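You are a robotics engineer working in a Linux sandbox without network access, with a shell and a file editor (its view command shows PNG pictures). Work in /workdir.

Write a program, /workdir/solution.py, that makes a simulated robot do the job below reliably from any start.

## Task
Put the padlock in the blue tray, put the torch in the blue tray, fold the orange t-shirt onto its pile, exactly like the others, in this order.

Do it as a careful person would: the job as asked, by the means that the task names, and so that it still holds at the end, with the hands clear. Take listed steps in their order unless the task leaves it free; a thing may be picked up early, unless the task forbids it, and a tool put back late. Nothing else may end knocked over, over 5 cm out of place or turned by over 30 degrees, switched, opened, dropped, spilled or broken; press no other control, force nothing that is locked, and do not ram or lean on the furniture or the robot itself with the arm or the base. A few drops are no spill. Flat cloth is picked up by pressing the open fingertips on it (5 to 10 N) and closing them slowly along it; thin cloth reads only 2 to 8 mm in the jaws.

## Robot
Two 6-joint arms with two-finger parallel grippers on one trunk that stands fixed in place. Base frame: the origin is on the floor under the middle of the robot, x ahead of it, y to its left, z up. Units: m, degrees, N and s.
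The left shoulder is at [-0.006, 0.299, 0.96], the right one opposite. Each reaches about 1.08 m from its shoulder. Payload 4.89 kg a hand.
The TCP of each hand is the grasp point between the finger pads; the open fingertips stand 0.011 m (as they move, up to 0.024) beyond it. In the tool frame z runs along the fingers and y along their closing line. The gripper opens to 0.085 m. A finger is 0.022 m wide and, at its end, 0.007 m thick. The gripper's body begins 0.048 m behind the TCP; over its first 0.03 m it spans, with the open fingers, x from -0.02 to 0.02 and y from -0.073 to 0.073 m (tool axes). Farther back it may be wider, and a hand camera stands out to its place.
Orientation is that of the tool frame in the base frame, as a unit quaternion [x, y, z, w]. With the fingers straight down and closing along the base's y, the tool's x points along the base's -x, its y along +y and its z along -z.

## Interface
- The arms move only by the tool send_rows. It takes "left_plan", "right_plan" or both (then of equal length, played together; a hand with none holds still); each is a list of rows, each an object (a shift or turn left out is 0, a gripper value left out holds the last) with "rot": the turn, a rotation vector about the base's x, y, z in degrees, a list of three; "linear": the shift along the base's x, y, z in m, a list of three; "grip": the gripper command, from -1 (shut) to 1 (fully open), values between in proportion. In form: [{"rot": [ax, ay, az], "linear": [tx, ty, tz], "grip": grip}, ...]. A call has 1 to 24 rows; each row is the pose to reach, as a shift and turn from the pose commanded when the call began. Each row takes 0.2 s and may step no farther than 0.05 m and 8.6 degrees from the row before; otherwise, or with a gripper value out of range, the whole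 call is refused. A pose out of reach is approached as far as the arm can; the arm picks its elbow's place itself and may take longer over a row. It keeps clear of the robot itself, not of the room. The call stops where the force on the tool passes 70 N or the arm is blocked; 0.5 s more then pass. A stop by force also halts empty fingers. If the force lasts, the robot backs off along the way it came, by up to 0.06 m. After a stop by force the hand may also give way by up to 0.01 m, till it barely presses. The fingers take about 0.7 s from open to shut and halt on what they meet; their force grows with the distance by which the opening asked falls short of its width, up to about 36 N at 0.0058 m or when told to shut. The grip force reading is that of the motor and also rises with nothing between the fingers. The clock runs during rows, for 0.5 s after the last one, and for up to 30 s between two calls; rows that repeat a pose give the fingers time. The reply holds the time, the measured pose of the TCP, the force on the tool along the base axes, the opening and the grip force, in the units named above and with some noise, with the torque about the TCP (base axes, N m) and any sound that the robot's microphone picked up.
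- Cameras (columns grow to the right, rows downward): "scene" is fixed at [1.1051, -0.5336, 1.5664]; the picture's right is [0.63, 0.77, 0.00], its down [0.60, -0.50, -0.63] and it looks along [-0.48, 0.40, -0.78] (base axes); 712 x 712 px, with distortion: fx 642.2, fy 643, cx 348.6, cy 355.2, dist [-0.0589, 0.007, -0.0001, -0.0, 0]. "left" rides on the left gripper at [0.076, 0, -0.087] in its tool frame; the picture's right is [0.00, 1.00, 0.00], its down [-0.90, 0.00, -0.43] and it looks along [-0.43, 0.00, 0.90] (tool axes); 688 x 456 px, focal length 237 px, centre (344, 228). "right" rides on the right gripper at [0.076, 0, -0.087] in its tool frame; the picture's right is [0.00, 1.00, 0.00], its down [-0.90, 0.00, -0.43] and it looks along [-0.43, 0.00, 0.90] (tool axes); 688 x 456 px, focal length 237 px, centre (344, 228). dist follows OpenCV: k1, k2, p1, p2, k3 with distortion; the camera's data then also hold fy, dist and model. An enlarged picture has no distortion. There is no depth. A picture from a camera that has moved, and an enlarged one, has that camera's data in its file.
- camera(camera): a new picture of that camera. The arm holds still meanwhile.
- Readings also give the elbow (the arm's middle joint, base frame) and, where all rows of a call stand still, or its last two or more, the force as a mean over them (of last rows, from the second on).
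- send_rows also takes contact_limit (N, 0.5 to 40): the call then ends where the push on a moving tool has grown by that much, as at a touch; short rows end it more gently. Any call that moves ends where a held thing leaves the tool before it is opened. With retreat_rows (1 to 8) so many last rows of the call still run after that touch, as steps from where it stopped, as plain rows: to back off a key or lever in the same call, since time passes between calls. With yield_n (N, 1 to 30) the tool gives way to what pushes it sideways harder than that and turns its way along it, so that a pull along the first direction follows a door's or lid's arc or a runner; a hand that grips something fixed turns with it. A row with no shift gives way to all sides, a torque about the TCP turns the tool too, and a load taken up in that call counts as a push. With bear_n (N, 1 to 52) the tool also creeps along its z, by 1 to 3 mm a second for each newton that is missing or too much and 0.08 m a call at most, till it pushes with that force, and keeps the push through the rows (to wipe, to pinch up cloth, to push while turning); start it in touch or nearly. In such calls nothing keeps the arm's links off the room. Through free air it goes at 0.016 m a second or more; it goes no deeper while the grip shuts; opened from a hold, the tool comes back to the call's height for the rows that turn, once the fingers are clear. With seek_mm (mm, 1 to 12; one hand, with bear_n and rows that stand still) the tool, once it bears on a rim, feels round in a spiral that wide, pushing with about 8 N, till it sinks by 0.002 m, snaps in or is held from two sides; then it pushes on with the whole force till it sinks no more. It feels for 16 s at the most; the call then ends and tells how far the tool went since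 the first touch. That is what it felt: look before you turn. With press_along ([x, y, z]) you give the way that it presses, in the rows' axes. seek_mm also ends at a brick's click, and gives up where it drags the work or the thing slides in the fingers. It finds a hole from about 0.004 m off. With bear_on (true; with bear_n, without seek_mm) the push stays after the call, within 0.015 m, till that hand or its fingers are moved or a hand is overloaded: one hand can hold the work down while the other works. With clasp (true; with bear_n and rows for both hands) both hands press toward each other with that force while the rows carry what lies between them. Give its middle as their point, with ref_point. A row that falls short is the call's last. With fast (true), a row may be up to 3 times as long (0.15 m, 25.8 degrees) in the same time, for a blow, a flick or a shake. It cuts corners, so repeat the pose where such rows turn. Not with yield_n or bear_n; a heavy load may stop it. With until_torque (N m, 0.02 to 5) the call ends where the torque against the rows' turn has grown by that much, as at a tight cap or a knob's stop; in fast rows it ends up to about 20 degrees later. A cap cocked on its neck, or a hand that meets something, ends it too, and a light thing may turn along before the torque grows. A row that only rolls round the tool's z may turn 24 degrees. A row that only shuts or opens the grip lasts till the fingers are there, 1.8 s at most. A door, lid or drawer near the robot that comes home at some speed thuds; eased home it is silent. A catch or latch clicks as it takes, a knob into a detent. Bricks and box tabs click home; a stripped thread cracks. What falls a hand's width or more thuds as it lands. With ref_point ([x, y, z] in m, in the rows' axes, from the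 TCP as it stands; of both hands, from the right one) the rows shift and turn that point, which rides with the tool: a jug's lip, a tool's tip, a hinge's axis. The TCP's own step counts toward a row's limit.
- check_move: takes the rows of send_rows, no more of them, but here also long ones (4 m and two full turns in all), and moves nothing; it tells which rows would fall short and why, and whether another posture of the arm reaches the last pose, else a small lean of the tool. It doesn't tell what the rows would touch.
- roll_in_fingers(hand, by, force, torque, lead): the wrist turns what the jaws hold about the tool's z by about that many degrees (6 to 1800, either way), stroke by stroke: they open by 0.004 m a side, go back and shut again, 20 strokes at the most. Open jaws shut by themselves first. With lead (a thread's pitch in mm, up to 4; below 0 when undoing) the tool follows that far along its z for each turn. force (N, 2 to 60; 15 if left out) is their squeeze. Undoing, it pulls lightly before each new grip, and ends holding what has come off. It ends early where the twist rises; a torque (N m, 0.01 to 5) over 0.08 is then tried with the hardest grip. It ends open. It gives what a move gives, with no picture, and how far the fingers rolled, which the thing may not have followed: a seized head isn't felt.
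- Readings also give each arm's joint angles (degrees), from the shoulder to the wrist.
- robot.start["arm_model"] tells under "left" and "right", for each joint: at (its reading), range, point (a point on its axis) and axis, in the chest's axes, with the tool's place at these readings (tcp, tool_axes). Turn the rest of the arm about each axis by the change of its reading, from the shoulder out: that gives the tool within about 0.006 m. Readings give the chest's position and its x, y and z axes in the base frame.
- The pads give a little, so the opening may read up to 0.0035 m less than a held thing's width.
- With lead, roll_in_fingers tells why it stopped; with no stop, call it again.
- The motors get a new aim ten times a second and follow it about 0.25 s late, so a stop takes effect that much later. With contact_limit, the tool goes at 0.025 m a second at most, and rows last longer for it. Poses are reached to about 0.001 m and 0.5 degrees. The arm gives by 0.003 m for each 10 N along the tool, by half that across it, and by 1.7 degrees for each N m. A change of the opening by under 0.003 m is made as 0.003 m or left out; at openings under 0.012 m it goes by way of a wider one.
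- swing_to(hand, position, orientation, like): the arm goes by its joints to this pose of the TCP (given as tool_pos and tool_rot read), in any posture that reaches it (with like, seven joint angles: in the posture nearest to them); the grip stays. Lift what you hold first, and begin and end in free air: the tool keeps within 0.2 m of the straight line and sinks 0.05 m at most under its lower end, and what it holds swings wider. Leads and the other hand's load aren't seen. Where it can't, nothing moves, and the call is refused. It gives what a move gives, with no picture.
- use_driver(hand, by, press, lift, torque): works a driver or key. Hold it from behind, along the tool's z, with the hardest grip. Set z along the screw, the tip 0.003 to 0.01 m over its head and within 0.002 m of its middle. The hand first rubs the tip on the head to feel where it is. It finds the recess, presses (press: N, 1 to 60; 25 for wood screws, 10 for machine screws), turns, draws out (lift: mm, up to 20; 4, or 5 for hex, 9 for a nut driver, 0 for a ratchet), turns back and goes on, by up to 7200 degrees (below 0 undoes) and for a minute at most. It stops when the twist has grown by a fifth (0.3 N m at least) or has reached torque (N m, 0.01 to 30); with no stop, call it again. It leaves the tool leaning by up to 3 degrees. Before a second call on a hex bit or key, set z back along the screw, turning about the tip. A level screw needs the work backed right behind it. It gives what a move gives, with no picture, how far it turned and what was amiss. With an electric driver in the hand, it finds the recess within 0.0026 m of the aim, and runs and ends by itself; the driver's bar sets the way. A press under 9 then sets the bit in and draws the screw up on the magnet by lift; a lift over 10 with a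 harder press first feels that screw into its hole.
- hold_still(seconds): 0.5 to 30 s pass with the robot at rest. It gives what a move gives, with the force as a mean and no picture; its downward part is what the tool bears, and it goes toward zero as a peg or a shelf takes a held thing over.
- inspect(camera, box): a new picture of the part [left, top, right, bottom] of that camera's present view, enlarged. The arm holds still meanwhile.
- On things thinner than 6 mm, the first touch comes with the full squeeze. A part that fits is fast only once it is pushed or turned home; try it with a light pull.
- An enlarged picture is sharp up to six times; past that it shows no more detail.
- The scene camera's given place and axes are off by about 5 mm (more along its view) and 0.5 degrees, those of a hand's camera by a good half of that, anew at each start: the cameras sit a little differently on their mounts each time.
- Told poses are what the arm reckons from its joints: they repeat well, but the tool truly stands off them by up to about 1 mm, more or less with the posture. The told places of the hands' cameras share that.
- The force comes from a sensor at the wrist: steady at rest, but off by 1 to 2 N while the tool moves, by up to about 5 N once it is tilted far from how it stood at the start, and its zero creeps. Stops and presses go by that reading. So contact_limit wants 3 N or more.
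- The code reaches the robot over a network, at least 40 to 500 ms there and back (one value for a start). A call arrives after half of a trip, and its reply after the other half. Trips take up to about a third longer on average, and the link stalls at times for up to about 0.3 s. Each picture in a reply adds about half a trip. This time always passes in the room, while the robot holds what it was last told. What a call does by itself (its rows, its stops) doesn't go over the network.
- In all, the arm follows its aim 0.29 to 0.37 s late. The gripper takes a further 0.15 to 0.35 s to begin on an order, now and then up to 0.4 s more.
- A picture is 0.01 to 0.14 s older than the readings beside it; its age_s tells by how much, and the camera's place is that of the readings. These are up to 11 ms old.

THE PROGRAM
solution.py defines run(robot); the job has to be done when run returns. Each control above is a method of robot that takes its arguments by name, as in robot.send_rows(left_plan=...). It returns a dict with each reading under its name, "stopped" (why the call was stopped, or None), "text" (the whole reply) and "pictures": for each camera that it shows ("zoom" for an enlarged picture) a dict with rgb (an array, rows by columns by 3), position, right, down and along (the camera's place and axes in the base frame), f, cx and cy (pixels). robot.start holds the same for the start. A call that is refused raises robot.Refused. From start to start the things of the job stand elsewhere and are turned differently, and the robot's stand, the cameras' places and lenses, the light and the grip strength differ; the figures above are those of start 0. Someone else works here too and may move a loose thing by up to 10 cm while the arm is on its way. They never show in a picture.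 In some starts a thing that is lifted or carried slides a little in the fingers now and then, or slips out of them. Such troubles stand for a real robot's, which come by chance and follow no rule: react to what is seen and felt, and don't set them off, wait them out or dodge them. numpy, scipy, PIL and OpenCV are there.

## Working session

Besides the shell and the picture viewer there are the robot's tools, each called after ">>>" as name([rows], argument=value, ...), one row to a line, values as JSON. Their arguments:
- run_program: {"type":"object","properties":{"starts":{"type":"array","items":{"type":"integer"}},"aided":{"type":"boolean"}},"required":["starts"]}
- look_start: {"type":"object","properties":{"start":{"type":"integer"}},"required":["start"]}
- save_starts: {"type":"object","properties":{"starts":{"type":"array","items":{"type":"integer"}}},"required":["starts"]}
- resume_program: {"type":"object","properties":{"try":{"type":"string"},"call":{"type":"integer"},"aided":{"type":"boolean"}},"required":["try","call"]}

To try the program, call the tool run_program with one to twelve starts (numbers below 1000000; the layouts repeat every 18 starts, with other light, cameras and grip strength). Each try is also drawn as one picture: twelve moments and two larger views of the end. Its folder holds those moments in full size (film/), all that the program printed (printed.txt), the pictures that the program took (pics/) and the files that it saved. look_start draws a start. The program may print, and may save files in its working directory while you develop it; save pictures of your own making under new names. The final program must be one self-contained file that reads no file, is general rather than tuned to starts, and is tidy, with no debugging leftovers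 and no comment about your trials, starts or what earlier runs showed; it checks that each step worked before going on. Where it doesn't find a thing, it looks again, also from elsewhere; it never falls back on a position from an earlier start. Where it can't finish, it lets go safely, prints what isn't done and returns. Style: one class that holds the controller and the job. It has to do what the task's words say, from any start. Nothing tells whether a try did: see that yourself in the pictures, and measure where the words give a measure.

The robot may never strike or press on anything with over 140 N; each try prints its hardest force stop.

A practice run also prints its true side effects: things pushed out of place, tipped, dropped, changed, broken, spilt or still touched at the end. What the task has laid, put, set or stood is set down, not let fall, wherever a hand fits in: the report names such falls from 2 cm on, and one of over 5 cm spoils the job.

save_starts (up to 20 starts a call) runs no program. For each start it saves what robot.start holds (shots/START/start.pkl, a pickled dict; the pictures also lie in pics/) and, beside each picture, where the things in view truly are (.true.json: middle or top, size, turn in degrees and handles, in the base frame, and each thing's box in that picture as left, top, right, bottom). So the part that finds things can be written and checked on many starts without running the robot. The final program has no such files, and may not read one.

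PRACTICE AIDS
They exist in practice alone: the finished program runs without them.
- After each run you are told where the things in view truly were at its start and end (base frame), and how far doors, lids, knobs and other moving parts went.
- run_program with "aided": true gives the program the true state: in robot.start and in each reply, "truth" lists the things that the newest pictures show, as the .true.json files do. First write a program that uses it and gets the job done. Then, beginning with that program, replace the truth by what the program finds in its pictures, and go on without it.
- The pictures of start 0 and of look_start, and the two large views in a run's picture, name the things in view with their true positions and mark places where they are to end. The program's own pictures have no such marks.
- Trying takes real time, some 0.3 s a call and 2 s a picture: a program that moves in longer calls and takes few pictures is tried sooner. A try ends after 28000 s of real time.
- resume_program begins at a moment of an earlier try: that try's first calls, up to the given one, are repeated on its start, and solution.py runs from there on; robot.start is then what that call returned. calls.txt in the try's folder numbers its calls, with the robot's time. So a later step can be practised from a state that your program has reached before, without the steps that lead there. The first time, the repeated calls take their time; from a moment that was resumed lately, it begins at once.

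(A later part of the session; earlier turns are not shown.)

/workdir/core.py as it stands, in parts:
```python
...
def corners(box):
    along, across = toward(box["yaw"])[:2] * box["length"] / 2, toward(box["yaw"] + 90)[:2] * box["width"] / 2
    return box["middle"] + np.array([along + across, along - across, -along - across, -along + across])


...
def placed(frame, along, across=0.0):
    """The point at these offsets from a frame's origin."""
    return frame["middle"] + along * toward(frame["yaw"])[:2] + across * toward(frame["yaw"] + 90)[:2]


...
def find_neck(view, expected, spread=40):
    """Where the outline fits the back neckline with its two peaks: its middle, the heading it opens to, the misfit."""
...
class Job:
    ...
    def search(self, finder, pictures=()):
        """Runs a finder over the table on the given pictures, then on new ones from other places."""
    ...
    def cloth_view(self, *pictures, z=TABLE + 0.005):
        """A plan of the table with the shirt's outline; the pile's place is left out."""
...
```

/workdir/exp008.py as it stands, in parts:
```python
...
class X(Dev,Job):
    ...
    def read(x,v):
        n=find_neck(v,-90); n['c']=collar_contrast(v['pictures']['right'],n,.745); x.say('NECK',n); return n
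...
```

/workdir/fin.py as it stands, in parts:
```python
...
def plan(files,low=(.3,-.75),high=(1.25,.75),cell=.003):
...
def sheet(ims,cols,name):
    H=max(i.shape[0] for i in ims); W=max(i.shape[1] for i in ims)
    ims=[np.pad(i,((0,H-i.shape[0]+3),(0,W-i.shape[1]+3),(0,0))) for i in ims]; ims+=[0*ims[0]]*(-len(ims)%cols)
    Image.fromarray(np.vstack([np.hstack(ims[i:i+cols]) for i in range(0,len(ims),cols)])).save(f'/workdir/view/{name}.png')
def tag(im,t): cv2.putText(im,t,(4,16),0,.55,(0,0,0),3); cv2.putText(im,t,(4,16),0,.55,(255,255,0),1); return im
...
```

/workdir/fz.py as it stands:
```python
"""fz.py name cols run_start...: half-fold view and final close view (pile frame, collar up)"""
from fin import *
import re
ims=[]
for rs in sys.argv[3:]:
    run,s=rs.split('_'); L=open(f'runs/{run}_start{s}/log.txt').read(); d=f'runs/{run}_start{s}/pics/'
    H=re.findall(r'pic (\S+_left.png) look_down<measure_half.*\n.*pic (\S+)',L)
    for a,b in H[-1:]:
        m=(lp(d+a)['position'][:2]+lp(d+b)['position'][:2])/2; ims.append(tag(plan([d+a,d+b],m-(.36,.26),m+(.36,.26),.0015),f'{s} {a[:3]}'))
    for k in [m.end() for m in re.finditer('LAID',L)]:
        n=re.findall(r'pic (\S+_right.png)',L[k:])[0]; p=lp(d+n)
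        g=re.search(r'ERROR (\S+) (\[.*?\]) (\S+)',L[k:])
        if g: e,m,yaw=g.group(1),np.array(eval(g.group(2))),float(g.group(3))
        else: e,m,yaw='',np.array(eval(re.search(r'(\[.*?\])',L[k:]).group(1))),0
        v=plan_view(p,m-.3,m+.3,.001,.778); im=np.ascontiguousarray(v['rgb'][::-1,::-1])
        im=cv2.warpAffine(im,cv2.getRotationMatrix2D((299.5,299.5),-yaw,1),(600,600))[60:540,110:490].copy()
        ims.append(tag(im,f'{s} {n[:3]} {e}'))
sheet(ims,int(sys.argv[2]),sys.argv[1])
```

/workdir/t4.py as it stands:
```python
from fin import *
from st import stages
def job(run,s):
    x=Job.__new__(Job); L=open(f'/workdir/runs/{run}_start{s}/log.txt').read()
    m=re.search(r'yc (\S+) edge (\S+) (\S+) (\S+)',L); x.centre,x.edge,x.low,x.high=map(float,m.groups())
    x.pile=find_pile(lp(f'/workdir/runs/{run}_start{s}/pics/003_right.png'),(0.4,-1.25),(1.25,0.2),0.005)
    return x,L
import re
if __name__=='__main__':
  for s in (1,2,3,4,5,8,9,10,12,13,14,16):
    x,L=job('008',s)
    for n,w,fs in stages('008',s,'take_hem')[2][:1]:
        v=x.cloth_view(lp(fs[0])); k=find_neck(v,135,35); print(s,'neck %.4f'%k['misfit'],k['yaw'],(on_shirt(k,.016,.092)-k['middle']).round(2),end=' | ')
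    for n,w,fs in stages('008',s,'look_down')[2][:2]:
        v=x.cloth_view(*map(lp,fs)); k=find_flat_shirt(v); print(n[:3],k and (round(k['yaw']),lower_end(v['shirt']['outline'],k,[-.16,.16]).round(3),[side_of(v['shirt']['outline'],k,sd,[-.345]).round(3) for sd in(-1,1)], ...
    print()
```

View /workdir/view/g.png

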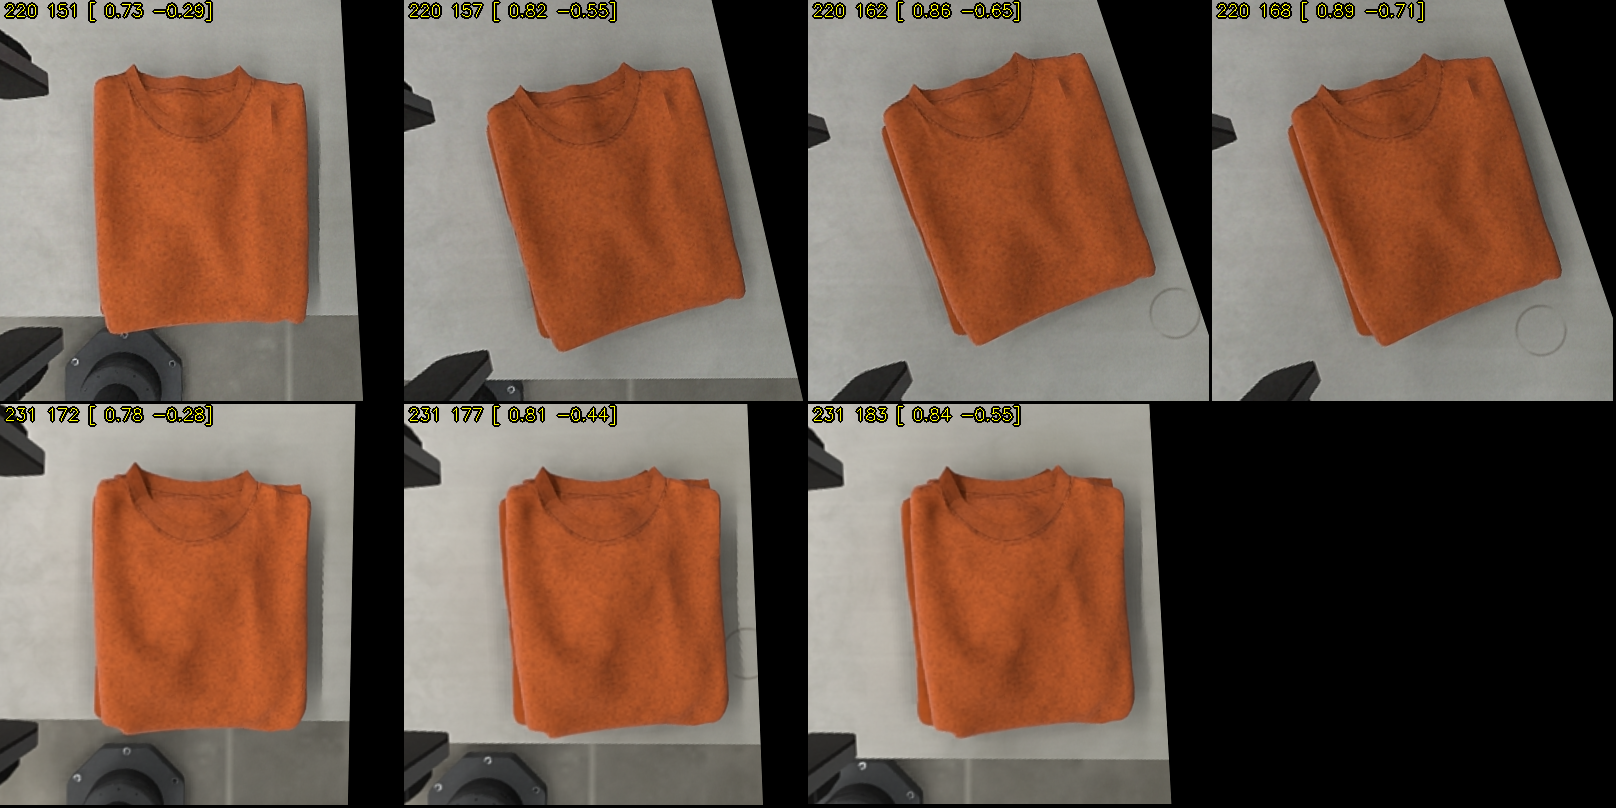

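```bash
cd /workdir && cat > zz.py <<'E'
"""zz.py name cols run start:pic ...: big plan views of look_down pairs"""
from fin import *
import re
run=sys.argv[3]; ims=[]
for a in sys.argv[4:]:
    s,n=a.split(':'); d=f'runs/{run}_start{s}/'; L=open(d+'log.txt').read()
    c,e=map(float,re.search(r'yc (\S+) edge (\S+)',L).groups())
    fs=[f for f in sorted(glob.glob(d+'pics/*.png')) if int(f.split('/')[-1][:3]) in(int(n),int(n)+1)]
    im=plan(fs,(e-.05,c-.43),(e+.65,c+.43),float(__import__('os').environ.get('CELL',.0017)))
    ims.append(tag(im,f'{s} {n} e{e:.2f}'))
sheet(ims,int(sys.argv[2]),sys.argv[1])
E
python3 zz.py g 3 014 217:094 217:103 217:112 217:121 217:129 217:138 217:146 228:113 228:121
```

```text
(no output)
```

View /workdir/view/g.png

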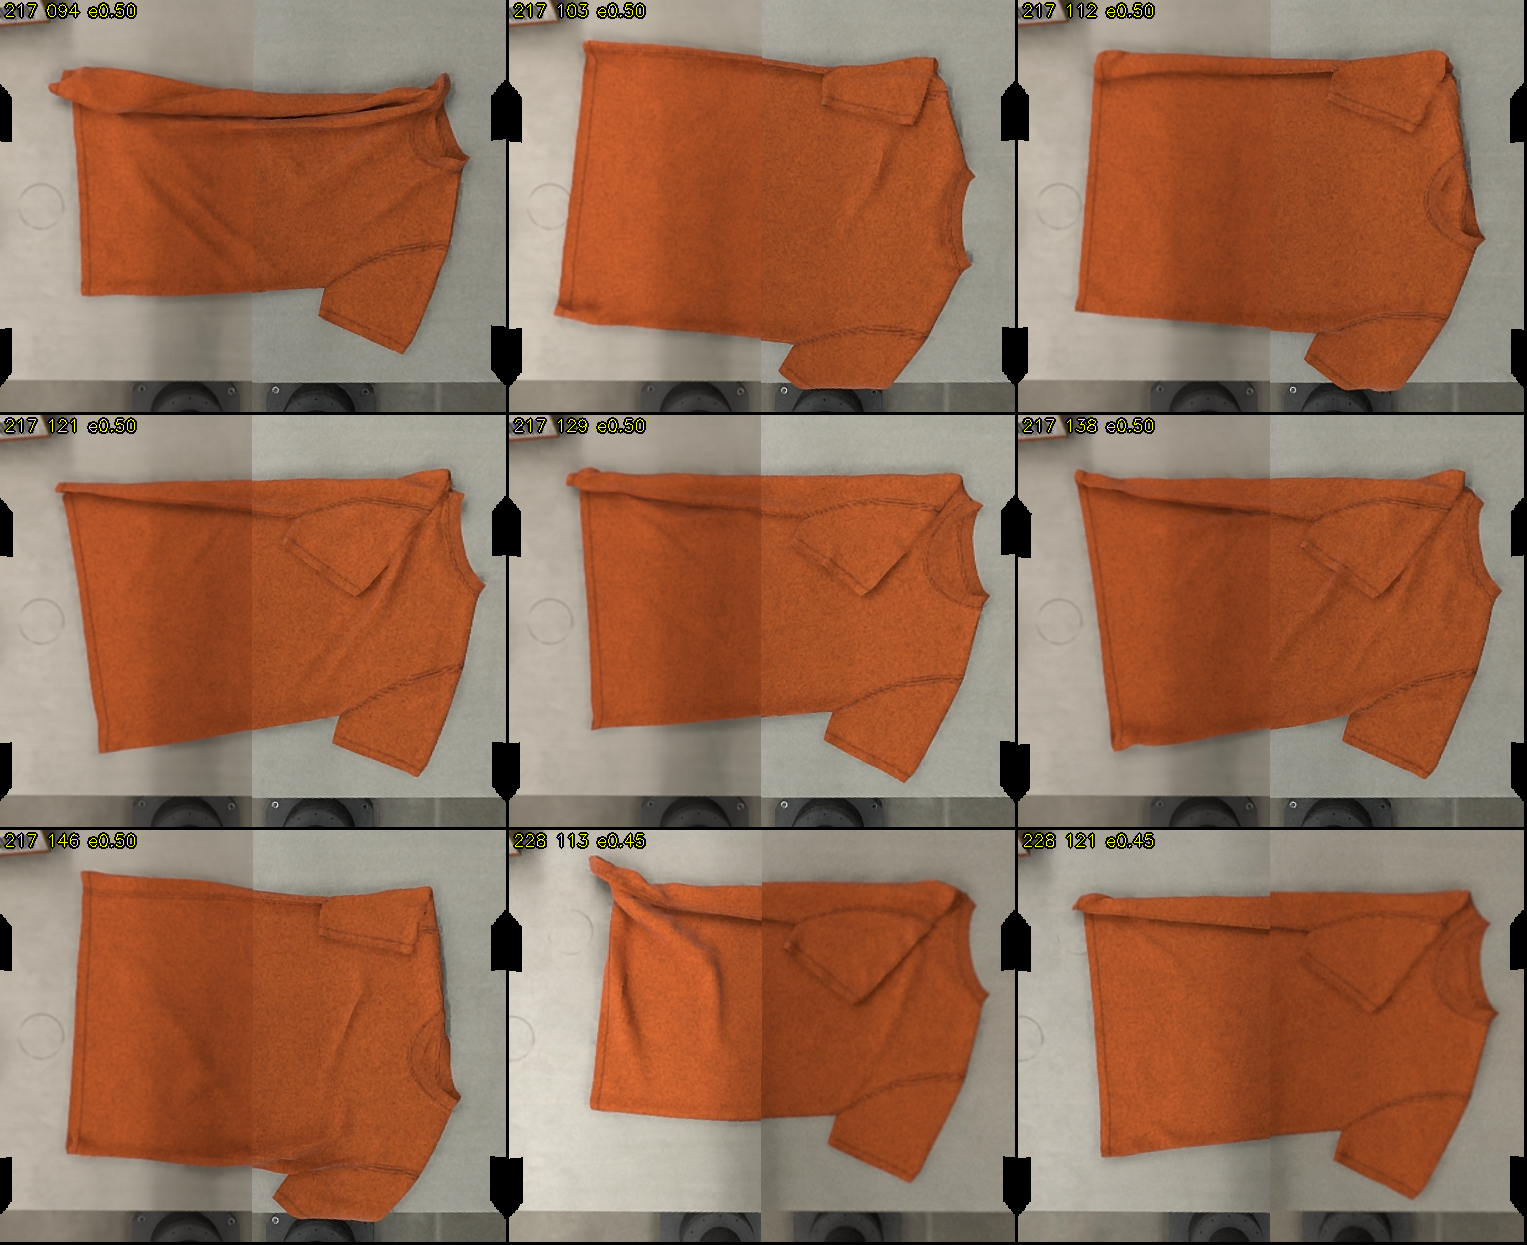

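```bash
cd /workdir && FROM=1 TO=12 python3 t5.py g 'look_down<spread|take_shoulder' 014 216 227
```

```text
(no output)
```

View /workdir/view/g.png

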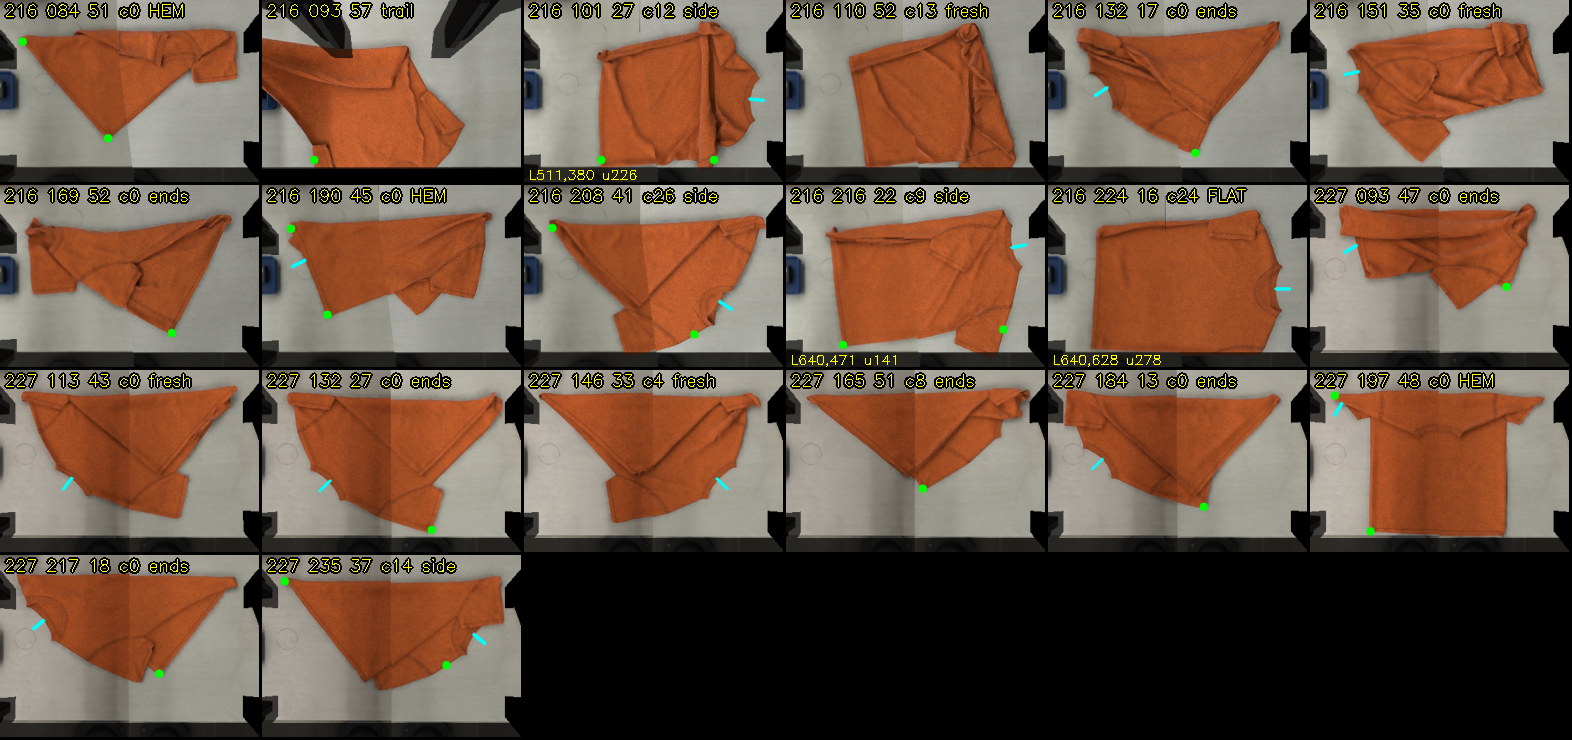

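```bash
cd /workdir && cat st.py | head -20; cat t1.py | head -20; cat > ds.py <<'E'
"""builds ds.pkl: every look_down in spread with what came before"""
from t4 import *
import pickle
out=[]
for run in sys.argv[1:]:
  for d in sorted(glob.glob(f'runs/{run}_start*')):
    s=d.split('start')[1]; L=open(d+'/log.txt').read()
    if 'yc ' not in L: continue
    x,_=job(run,s); x.pile=dict(x.pile,middle=x.pile['middle']-(0,corners(x.pile)[:,1].max()-x.low))
    last=''; lines=L.split('\n'); hem=False
    for i,l in enumerate(lines):
        if l.startswith('['):
            for key in ('lay_by_ends','lay_by_side','put_down','take_shoulder'):
                if key in l:
                    if key=='take_shoulder': hem=True
                    last=key
        if l.startswith('   pic') and 'look_down<spread' in l and '_left' in l:
            fs=[d+'/pics/'+l.split()[1],d+'/pics/'+lines[i+1].split()[1]]
            if last and 'right' in fs[1]:
                out.append(dict(run=run,s=s,n=l.split()[1][:3],fs=fs,kind=('hemside' if hem and last=='lay_by_side' else last),x={k:getattr(x,k) for k in('centre','edge','low','high','pile')}))
            hem=False
pickle.dump(out,open('ds.pkl','wb'))
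import collections; print(collections.Counter((o['run'],o['kind']) for o in out))
E
python3 ds.py 012 013 014; grep -o "<[a-z_]*<[a-z_]*" runs/013_start198/log.txt | sort | uniq -c | sort -rn | head -20
```

```text
"""st.py run name pattern cols starts... : plan views of the pictures whose log line matches pattern"""
import os,re
from fin import *
def stages(run,s,pat):
    L=open(f'/workdir/runs/{run}_start{s}/log.txt').read(); c,e=map(float,re.search(r'yc (\S+) edge (\S+)',L).groups())
    P=re.findall(r'pic (\S+) (\S*)',L); out=[]; i=0
    while i<len(P):
        n,w=P[i]; fs=[n]
        if i+1<len(P) and P[i+1][1]==w and int(P[i+1][0][:3])==int(n[:3])+1: fs.append(P[i+1][0]); i+=1
        i+=1
        if re.search(pat,w) and 'scene' not in n: out.append((n,w,[f'/workdir/runs/{run}_start{s}/pics/'+f for f in fs]))
    return c,e,out
if __name__=='__main__':
    run,name,pat,cols=sys.argv[1:5]; ims=[]; cell=float(os.environ.get('CELL',.003))
    for s in sys.argv[5:]:
        c,e,st=stages(run,s,pat)
        for n,w,fs in st:
            cc=c
            ims.append(tag(plan(fs,(e-.05,cc-.47),(e+.67,cc+.47),cell),f"{s} {n[:3]} {w.split('<')[0].replace('take_','')}"))
    sheet(ims,int(cols),name)
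from core import *
import geo, json, glob, re
def lp(f):
    p=geo.loadpic(f)
    for k in ('position','right','down','along'): p[k]=np.array(p[k])
    if 'scene' not in f:
        clear=np.ones((456,688),np.uint8); cv2.fillPoly(clear,[FINGER_OUTLINE],0); cv2.fillPoly(clear,[np.array([688,0])+FINGER_OUTLINE*(-1,1)],0); p['clear']=clear
    return p
if __name__=='__main__':
  for s in [0,1,2,4,6,7,9,10,13,14,15,16]:
    T={}
    for c in ['scene','left','right']:
        for th in json.load(open(f'shots/{s}/pics/000_{c}.true.json'))['things']: T[th['name']]=th
    out=[]
    for f in sorted(glob.glob(f'runs/005_start{s}/pics/*left.png'))[1:9]:
        p=lp(f); o=''
        for n in ('padlock','torch'):
            t=T[n]['centre']; near=p['position'][2]<1.15
            r=find_thing(p,n,np.array(t[:2])-.22,np.array(t[:2])+.22,.001) if near else find_thing(p,n,(0.45,-1.1),(1.1,.95),.002)
            if n=='padlock': t=np.array(t)-.015*toward(T[n]['yaw']+90)
Counter({('013', 'lay_by_side'): 59, ('014', 'lay_by_side'): 33, ('014', 'lay_by_ends'): 31, ('013', 'lay_by_ends'): 20, ('014', 'put_down'): 12, ('014', 'hemside'): 11, ('012', 'put_down'): 3, ('013', 'put_down'): 1})
     20 <take_lowest<lay_by_ends
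     14 <spread<fold_onto_pile
     10 <move_tray<make_room
      8 <lay_by_ends<lay_afresh
      7 <look_down<spread
      7 <haul_pair<stretch
      6 <lay_by_side<lay_again
      4 <lay_by_ends<lay_again
      4 <haul_pair<lay_by_ends
      3 <lay_afresh<spread
      3 <haul_pair<lay_by_side
      2 <take_tip<lay_again
      2 <set_down<put_in_tray
      2 <pick_up<put_in_tray
      2 <make_room<make_room
      2 <lay_again<spread
      1 <take_tip<lay_afresh
```

```bash
cd /workdir && cat > dv.py <<'E'
from t4 import *
import pickle,os
D=pickle.load(open('ds.pkl','rb'))
def load(o):
    x=Job.__new__(Job); x.__dict__.update(o['x']); ps=list(map(lp,o['fs'])); return x,dict(x.cloth_view(*ps),pictures=dict(left=ps[0],right=ps[1]))
def crop(x,v,im,label,k=.55):
    m=int(round((x.centre-v['low'][1])/v['cell'])); im=np.pad(im,((0,0),(200,200),(0,0)))[20:270,m+200-180:m+200+180][::-1,::-1]
    return tag(cv2.resize(np.ascontiguousarray(im),None,fx=k,fy=k,interpolation=cv2.INTER_AREA),label)
def px(v,p): return tuple(np.rint((p-v['low'])/v['cell'])[::-1].astype(int).tolist())
if __name__=='__main__':
    ims=[]
    for i,o in enumerate([o for o in D if o['kind']==sys.argv[1]]):
        x,v=load(o); k=find_neck(v,0,180); im=v['rgb'].copy(); im[~v['seen']]//=3
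        cv2.line(im,px(v,k['middle']),px(v,placed(k,.05)),(0,255,255),3)
        ims.append(crop(x,v,im,f"{i} {o['s']}-{o['n']} {k['misfit']*1e4:.0f}"))
    sheet(ims,8,'g')
E
python3 dv.py lay_by_ends
```

```text
(no output)
```

View /workdir/view/g.png

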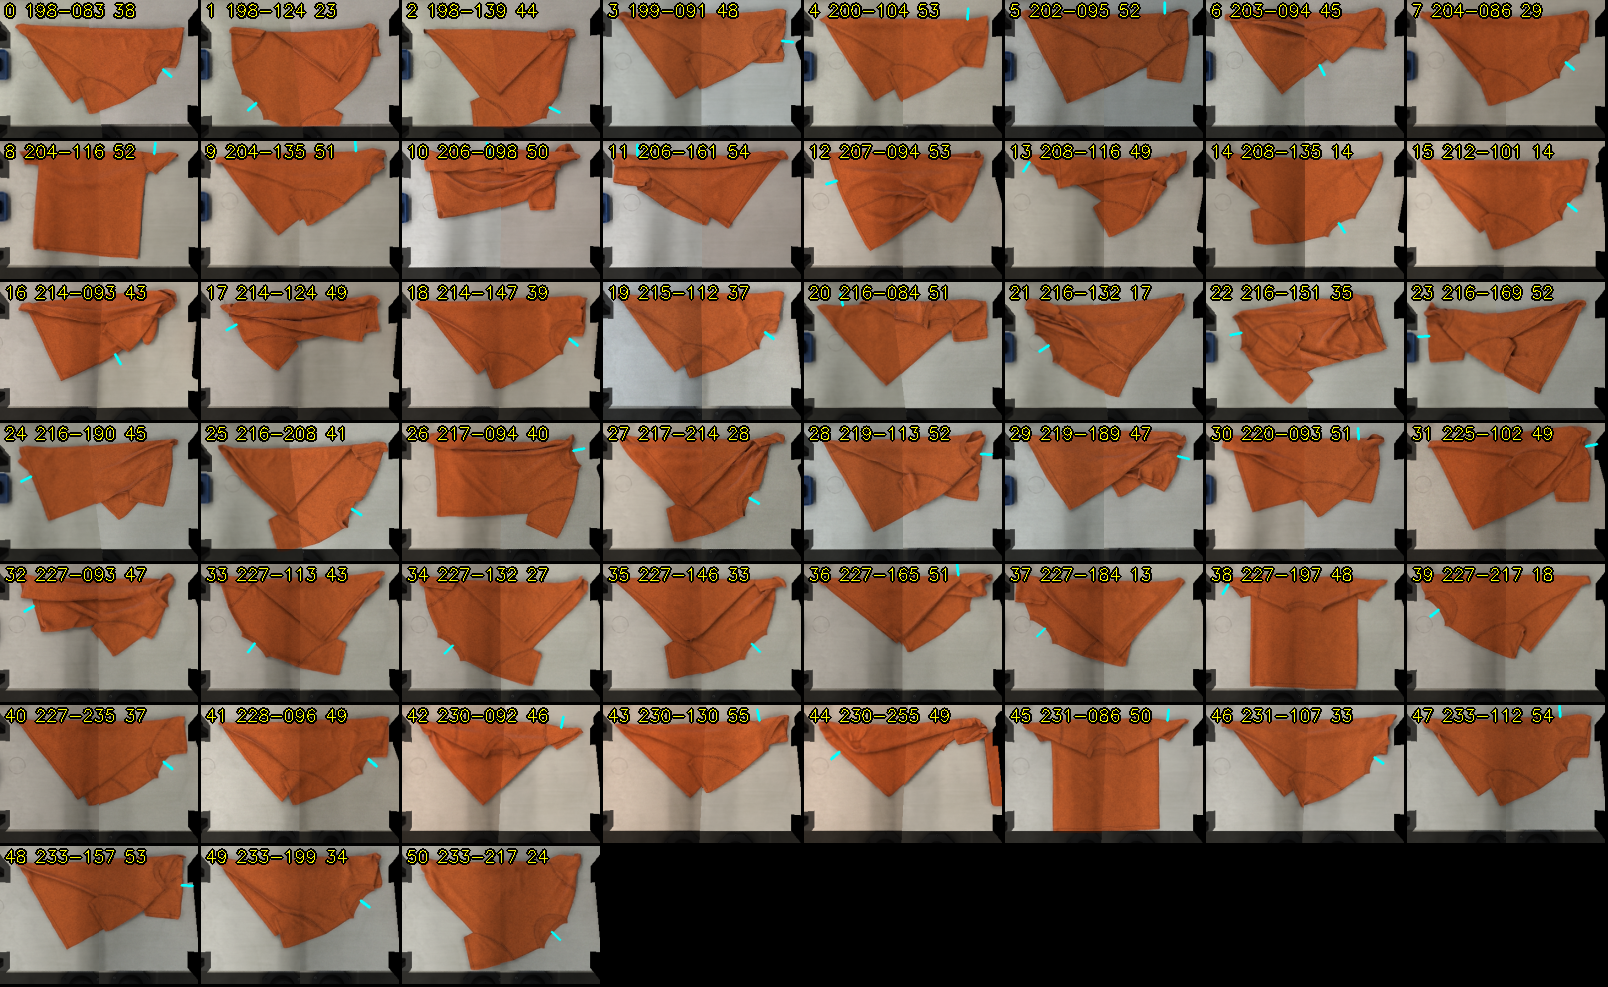

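```bash
cd /workdir && CELL=.0024 python3 zz.py g 4 014 219:129 219:138 219:146 219:155 219:163 219:204 219:212 219:220 233:129 233:137 233:172 233:180 233:224 233:232 230:109 230:145 230:153 230:161 231:123 231:132
```

```text
(no output)
```

View /workdir/view/g.png

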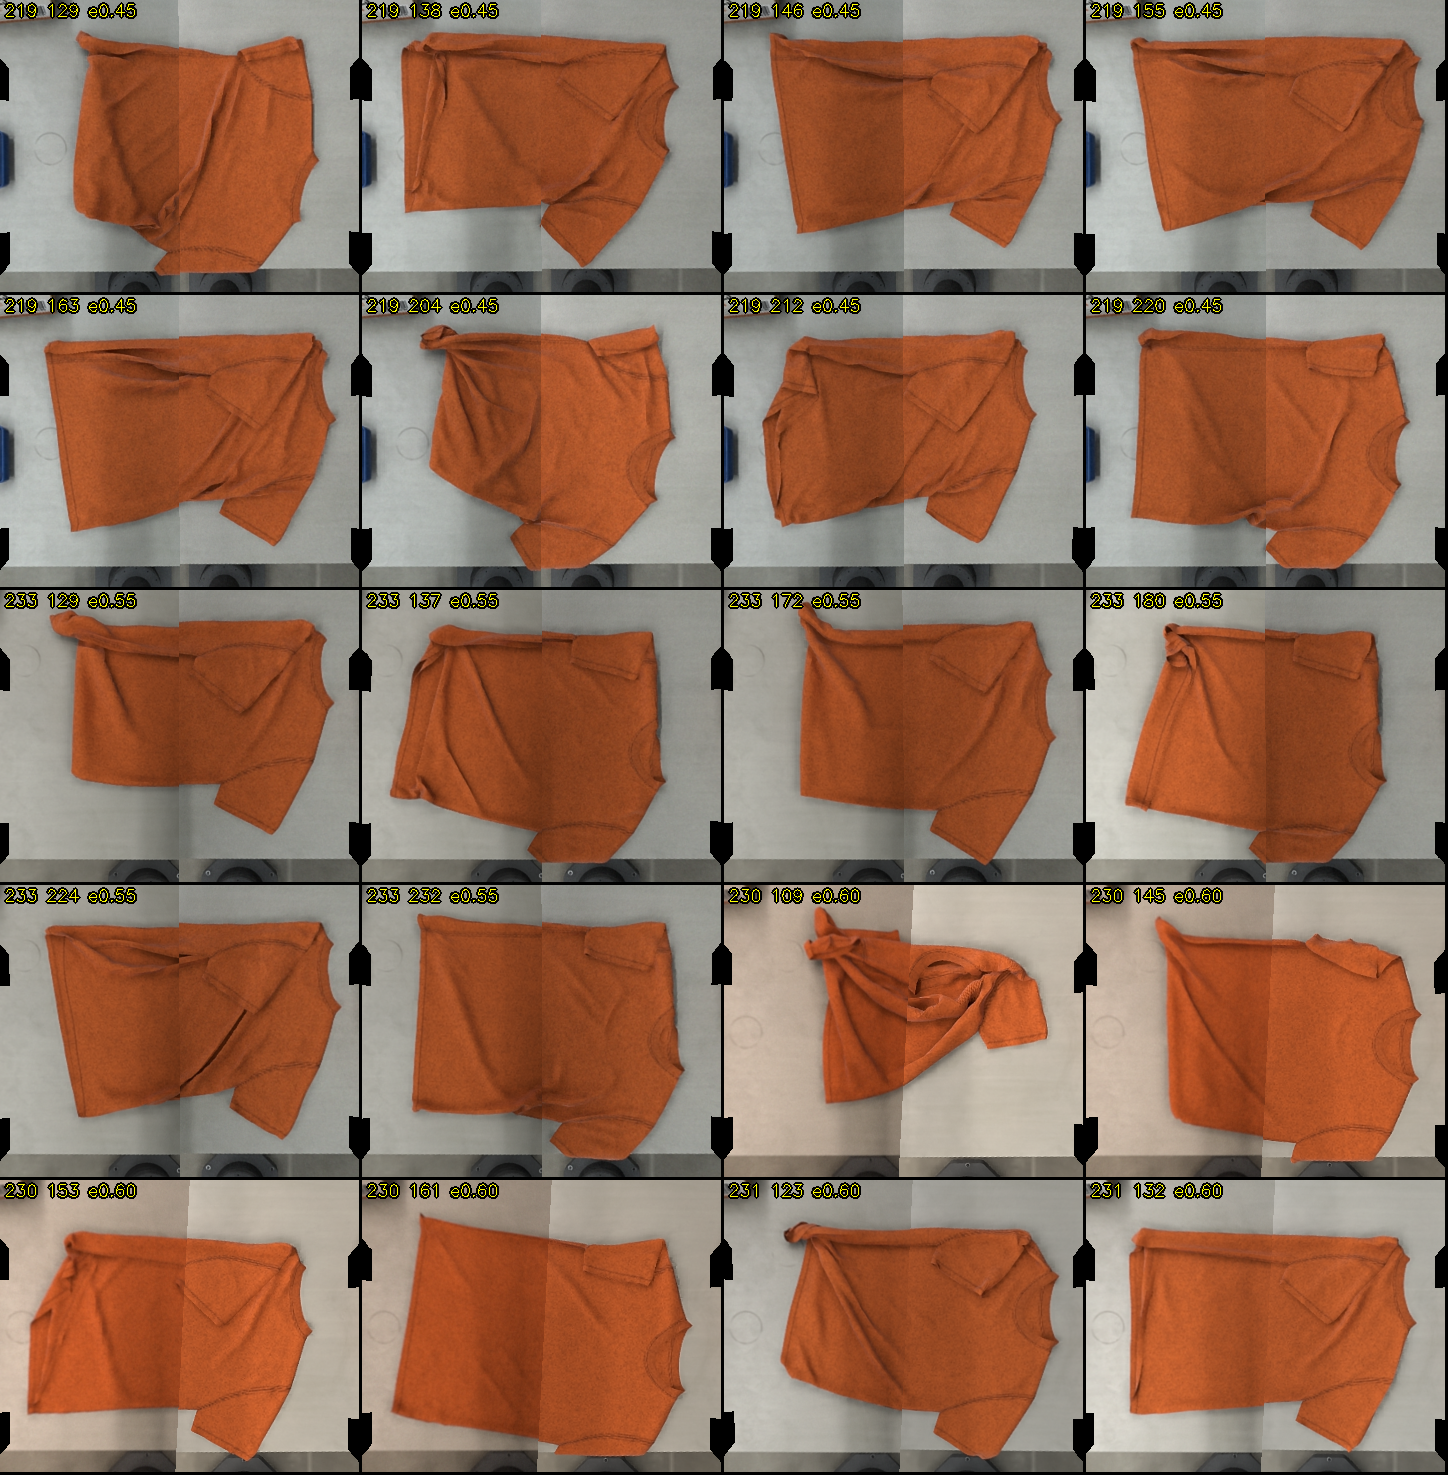

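```bash
cd /workdir && for s in 217 219 220 225 230 231; do echo $s; grep -E "fold_in_half|take_fold_line|lay_on_pile|HALF|LAID" runs/014_start$s/log.txt | head -12 | cut -c8-230 | sed 's/<fold_onto_pile//;s/<fold_shirt//'; done; python3 fz.py g 4 014_230 014_219 014_217 014_231
```

```text
217
 t=273.4 fold_in_half n=6 | l [0.983, 0.012, 0.884] F[-0.8, 0.5, -0.2] w85.2 | r [0.601, -0.045, 0.884] F[0.0, -0.2, 0.5] w85.2
 t=277.6 pinch<fold_in_half n=10 | l [0.984, -0.029, 0.767] F[-0.6, -0.6, 2.6] w7.7 | r [0.602, -0.004, 0.768] F[-0.6, -0.4, 3.8] w4.1
 t=281.8 haul<guide<fold_in_half n=12 | l [0.928, -0.088, 1.146] F[-1.8, -0.5, 0.0] w3.1 | r [0.539, -0.107, 1.156] F[0.0, -0.2, -0.3] w4.1
 t=285.6 haul<guide<fold_in_half n=14 | l [0.946, 0.29, 0.781] F[-0.7, -0.5, 0.5] w3.1 | r [0.544, 0.278, 0.776] F[0.5, -1.2, 1.9] w4.1
.734, -0.0325] -90.0 0.0175 0.3755
 t=313.6 pinch<take_fold_line n=19 | l [0.583, 0.297, 0.769] F[-0.3, 0.2, 7.2] w3.6 | r [0.583, 0.044, 0.768] F[-0.2, -0.3, 7.4] w4.8
 t=319.4 haul<guide<lay_on_pile n=24 | l [0.515, -0.358, 1.311] F[-0.0, -1.3, 1.3] w3.6 | r [0.775, -0.376, 1.319] F[-1.7, -0.6, -0.7] w4.8
 t=320.6 haul<guide<lay_on_pile n=1 | l [0.515, -0.358, 1.311] F[-0.2, -0.5, 0.6] w3.6 | r [0.775, -0.376, 1.319] F[-1.7, -0.3, -1.0] w4.8
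 t=326.4 haul<guide<lay_on_pile n=24 | l [0.519, -0.364, 0.88] F[-0.9, 0.5, 0.3] w3.1 | r [0.783, -0.374, 0.883] F[-1.0, -0.4, 0.5] w4.8
 t=328.2 haul<guide<lay_on_pile n=4 | l [0.52, -0.445, 0.812] F[-0.4, 1.4, 2.7] w3.6 | r [0.783, -0.455, 0.814] F[-0.6, 0.6, 1.1] w4.8
 t=332.9 let_go<lay_on_pile n=16 | l [0.5, 0.55, 1.199] F[-0.5, 0.1, -0.8] w85.2 | r [0.68, -0.315, 1.1] F[0.0, -0.3, 0.5] w85.2
.6800000000000002, -0.31499999999999967] 0.0
219
 t=460.5 fold_in_half n=6 | l [0.965, 0.013, 0.884] F[-0.5, -1.1, 1.1] w84.8 | r [0.584, -0.033, 0.883] F[-0.2, -0.4, 0.4] w85.3
 t=463.8 pinch<fold_in_half n=10 | l [0.966, -0.028, 0.767] F[-0.7, -0.0, 2.1] w3.1 | r [0.586, 0.007, 0.768] F[-0.4, -1.0, 4.3] w4.7
 t=467.2 haul<guide<fold_in_half n=12 | l [0.885, -0.124, 1.152] F[-1.4, -0.7, 0.9] w3.1 | r [0.497, -0.142, 1.157] F[-1.2, -1.0, -0.2] w4.4
 t=471.9 haul<guide<fold_in_half n=14 | l [0.902, 0.256, 0.778] F[-0.3, -0.9, 1.2] w3.1 | r [0.502, 0.243, 0.775] F[-0.2, -0.4, 1.3] w4.4
.6598, -0.063] -90.0 0.0186 0.3626
 t=499.8 pinch<take_fold_line n=19 | l [0.51, 0.249, 0.769] F[0.5, -0.9, 10.6] w3.6 | r [0.509, 0.005, 0.768] F[2.0, -0.4, 10.3] w2.3
 t=505.9 haul<guide<lay_on_pile n=24 | l [0.498, -0.389, 1.308] F[0.3, -1.7, 1.8] w3.1 | r [0.748, -0.454, 1.319] F[-1.2, -0.5, 0.4] w2.3
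 t=507.1 haul<guide<lay_on_pile n=1 | l [0.498, -0.39, 1.307] F[0.3, -1.2, 1.1] w3.1 | r [0.748, -0.454, 1.319] F[-1.2, -0.4, 0.4] w2.3
 t=513.1 haul<guide<lay_on_pile n=24 | l [0.503, -0.397, 0.88] F[0.1, -1.5, 1.6] w3.1 | r [0.754, -0.452, 0.883] F[-0.4, -0.5, 0.2] w2.3
 t=514.9 haul<guide<lay_on_pile n=4 | l [0.489, -0.475, 0.813] F[0.9, 0.8, 6.6] w3.1 | r [0.739, -0.532, 0.814] F[0.0, 0.9, 0.8] w2.3
 t=520.5 let_go<lay_on_pile n=16 | l [0.499, 0.55, 1.197] F[-0.1, -0.5, 0.1] w85.3 | r [0.661, -0.374, 1.1] F[-0.4, -0.6, 0.4] w84.8
.6600000000000001, -0.3749999999999997] -10.5
220
 t=193.4 fold_in_half n=6 | l [0.927, -0.085, 0.883] F[-0.8, -0.6, 1.5] w85.1 | r [0.602, -0.125, 0.883] F[-0.7, -0.9, 0.4] w85.1
 t=197.2 pinch<fold_in_half n=10 | l [0.927, -0.126, 0.768] F[-0.2, 0.0, 4.5] w2.7 | r [0.604, -0.085, 0.768] F[-0.9, -1.7, 3.6] w4.9
 t=200.4 haul<guide<fold_in_half n=12 | l [0.909, -0.12, 1.147] F[-1.6, -0.4, 1.1] w2.7 | r [0.575, -0.138, 1.158] F[-2.3, -1.6, -1.1] w3.0
 t=204.1 haul<guide<fold_in_half n=14 | l [0.928, 0.259, 0.781] F[-2.3, -1.0, 1.6] w2.7 | r [0.578, 0.248, 0.776] F[-1.8, -2.5, 0.0] w3.0
.7902, -0.0565] -91.4 0.0259 0.3631
 t=231.2 pinch<take_fold_line n=19 | l [0.647, 0.264, 0.768] F[-2.1, -0.1, 10.8] w4.9 | r [0.64, -0.001, 0.769] F[-0.8, -0.4, 9.6] w6.5
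 t=236.8 haul<guide<lay_on_pile n=24 | l [0.57, -0.328, 1.309] F[0.1, -0.7, 0.4] w4.2 | r [0.841, -0.347, 1.316] F[-3.1, -1.5, 0.0] w5.7
 t=237.8 haul<guide<lay_on_pile n=1 | l [0.57, -0.328, 1.309] F[0.2, -0.6, -0.2] w4.2 | r [0.841, -0.347, 1.317] F[-3.1, -1.9, 0.2] w5.7
 t=244.3 haul<guide<lay_on_pile n=24 | l [0.575, -0.335, 0.88] F[-1.3, 0.0, 0.1] w4.2 | r [0.853, -0.343, 0.883] F[-0.6, -0.6, -0.5] w5.7
 t=246.0 haul<guide<lay_on_pile n=4 | l [0.575, -0.416, 0.815] F[-0.8, 2.9, 3.7] w4.2 | r [0.853, -0.424, 0.816] F[-0.8, 1.1, 2.9] w5.7
 t=251.5 let_go<lay_on_pile n=15 | l [0.5, 0.55, 1.196] F[-1.2, -0.3, -0.2] w85.1 | r [0.729, -0.286, 1.099] F[-0.8, -0.6, -0.7] w85.1
.7300000000000002, -0.28499999999999964] 0.0
225
 t=224.9 fold_in_half n=6 | l [1.018, 0.087, 0.885] F[0.0, 1.7, -0.2] w85.1 | r [0.642, 0.047, 0.884] F[-0.3, -0.1, -0.8] w85.1
 t=228.2 pinch<fold_in_half n=10 | l [1.02, 0.047, 0.768] F[-0.1, 1.6, 3.4] w3.5 | r [0.643, 0.088, 0.768] F[0.5, -0.7, 3.4] w4.0
 t=231.8 haul<guide<fold_in_half n=12 | l [0.946, -0.056, 1.146] F[-1.7, 2.2, -1.4] w3.3 | r [0.565, -0.075, 1.156] F[0.4, -0.4, -4.9] w4.0
 t=235.7 haul<guide<fold_in_half n=14 | l [0.962, 0.324, 0.78] F[0.0, -0.3, 0.4] w3.3 | r [0.568, 0.312, 0.775] F[0.1, -0.3, -2.7] w4.0
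.7771, 0.0068] -88.4 0.0292 0.3562
 t=262.1 pinch<take_fold_line n=18 | l [0.618, 0.314, 0.768] F[-0.3, 0.8, 7.9] w5.5 | r [0.625, 0.04, 0.769] F[-0.9, -0.1, 9.6] w7.3
 t=267.9 haul<guide<lay_on_pile n=24 | l [0.569, -0.336, 1.31] F[0.8, 1.3, -1.8] w3.3 | r [0.847, -0.353, 1.316] F[-0.4, -0.3, -4.0] w6.4
 t=269.1 haul<guide<lay_on_pile n=1 | l [0.57, -0.336, 1.31] F[0.3, 2.2, -3.0] w3.3 | r [0.847, -0.354, 1.316] F[-0.6, -0.2, -4.0] w6.4
 t=274.9 haul<guide<lay_on_pile n=24 | l [0.575, -0.342, 0.88] F[0.0, 2.2, -1.9] w3.3 | r [0.86, -0.352, 0.883] F[0.0, -0.6, -0.1] w6.4
 t=276.7 haul<guide<lay_on_pile n=4 | l [0.575, -0.421, 0.813] F[0.6, 4.6, 3.5] w3.3 | r [0.86, -0.432, 0.816] F[0.2, 3.1, 4.6] w6.8
 t=282.3 let_go<lay_on_pile n=15 | l [0.499, 0.549, 1.197] F[-0.3, 1.0, -0.6] w85.1 | r [0.727, -0.293, 1.098] F[0.3, -0.6, 0.1] w85.1
.7275000000000001, -0.29249999999999965] 0.0
230
 t=289.0 fold_in_half n=6 | l [1.024, 0.1, 0.884] F[-1.1, -1.3, 0.3] w85.3 | r [0.663, 0.068, 0.884] F[0.1, -0.1, 0.0] w85.3
 t=292.5 pinch<fold_in_half n=10 | l [1.022, 0.061, 0.768] F[-0.4, -1.8, 2.3] w5.3 | r [0.663, 0.108, 0.769] F[0.0, 0.2, 5.5] w6.3
 t=295.6 haul<guide<fold_in_half n=12 | l [0.966, -0.018, 1.147] F[-2.3, -2.8, -1.1] w4.8 | r [0.599, -0.037, 1.156] F[-0.6, -0.9, -0.2] w3.2
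 t=300.0 haul<guide<fold_in_half n=14 | l [0.981, 0.362, 0.779] F[-0.5, -0.3, 1.1] w3.2 | r [0.602, 0.351, 0.776] F[-0.5, -1.2, 0.7] w3.2
.8043, 0.0468] -91.4 0.0318 0.3638
 t=324.4 pinch<take_fold_line n=19 | l [0.662, 0.37, 0.768] F[-1.2, -0.5, 10.0] w4.0 | r [0.654, 0.104, 0.77] F[-1.2, 0.1, 9.7] w3.2
 t=329.9 haul<guide<lay_on_pile n=24 | l [0.637, -0.294, 1.308] F[0.2, -2.5, -1.0] w3.6 | r [0.904, -0.292, 1.313] F[-3.0, -0.2, 0.5] w3.2
 t=330.8 haul<guide<lay_on_pile n=1 | l [0.637, -0.293, 1.308] F[-0.1, -2.2, -2.3] w3.2 | r [0.904, -0.292, 1.312] F[-3.3, -0.1, 0.3] w3.2
 t=337.2 haul<guide<lay_on_pile n=24 | l [0.644, -0.299, 0.882] F[-0.9, -0.3, -0.1] w3.2 | r [0.92, -0.287, 0.882] F[-0.6, 0.1, 0.1] w3.2
 t=338.7 haul<guide<lay_on_pile n=4 | l [0.65, -0.377, 0.813] F[-0.8, 0.7, 2.0] w3.2 | r [0.927, -0.368, 0.813] F[-0.8, 0.7, 0.3] w3.2
 t=343.7 let_go<lay_on_pile n=15 | l [0.5, 0.549, 1.198] F[-0.6, -0.4, 0.1] w85.3 | r [0.795, -0.237, 1.1] F[0.1, 0.5, -0.4] w85.3
.7950000000000004, -0.2374999999999996] 4.5
231
 t=250.3 fold_in_half n=6 | l [1.016, 0.091, 0.884] F[-0.1, 0.3, -0.2] w85.3 | r [0.657, 0.066, 0.884] F[0.5, 0.5, 0.4] w85.3
 t=253.1 pinch<fold_in_half n=10 | l [1.018, 0.051, 0.768] F[-0.1, 0.3, 2.8] w4.5 | r [0.659, 0.107, 0.768] F[0.8, -0.1, 4.9] w6.0
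 t=256.2 haul<guide<fold_in_half n=12 | l [0.965, -0.02, 1.148] F[-0.9, 1.0, -0.8] w4.5 | r [0.598, -0.038, 1.157] F[3.0, -0.3, 1.2] w3.2
 t=259.9 haul<guide<fold_in_half n=14 | l [0.982, 0.361, 0.779] F[-0.6, -1.0, 0.3] w4.0 | r [0.601, 0.349, 0.775] F[2.5, -0.5, 2.1] w3.2
.8082, 0.039] -90.3 0.0297 0.358
 t=285.3 pinch<take_fold_line n=19 | l [0.658, 0.354, 0.768] F[-0.6, -0.5, 7.3] w3.2 | r [0.657, 0.082, 0.769] F[-0.7, 0.6, 8.3] w4.5
 t=290.9 haul<guide<lay_on_pile n=24 | l [0.62, -0.309, 1.308] F[2.4, -0.2, -1.4] w3.2 | r [0.894, -0.327, 1.314] F[1.1, 0.8, 2.5] w4.5
 t=291.9 haul<guide<lay_on_pile n=1 | l [0.621, -0.309, 1.308] F[2.0, 1.0, -1.9] w3.2 | r [0.894, -0.327, 1.314] F[1.2, 0.6, 2.2] w4.5
 t=298.3 haul<guide<lay_on_pile n=24 | l [0.626, -0.315, 0.881] F[0.5, 0.2, -0.8] w3.2 | r [0.908, -0.324, 0.884] F[0.0, 0.3, -0.1] w4.5
 t=300.7 haul<guide<lay_on_pile n=4 | l [0.626, -0.394, 0.813] F[0.8, 1.5, 2.6] w3.2 | r [0.91, -0.406, 0.814] F[-0.5, 1.1, 0.9] w4.5
 t=306.0 let_go<lay_on_pile n=15 | l [0.499, 0.549, 1.198] F[-0.2, -0.5, 0.0] w85.3 | r [0.78, -0.265, 1.099] F[0.1, 0.5, -0.2] w85.3
.7800000000000002, -0.2649999999999996] 0.0
```

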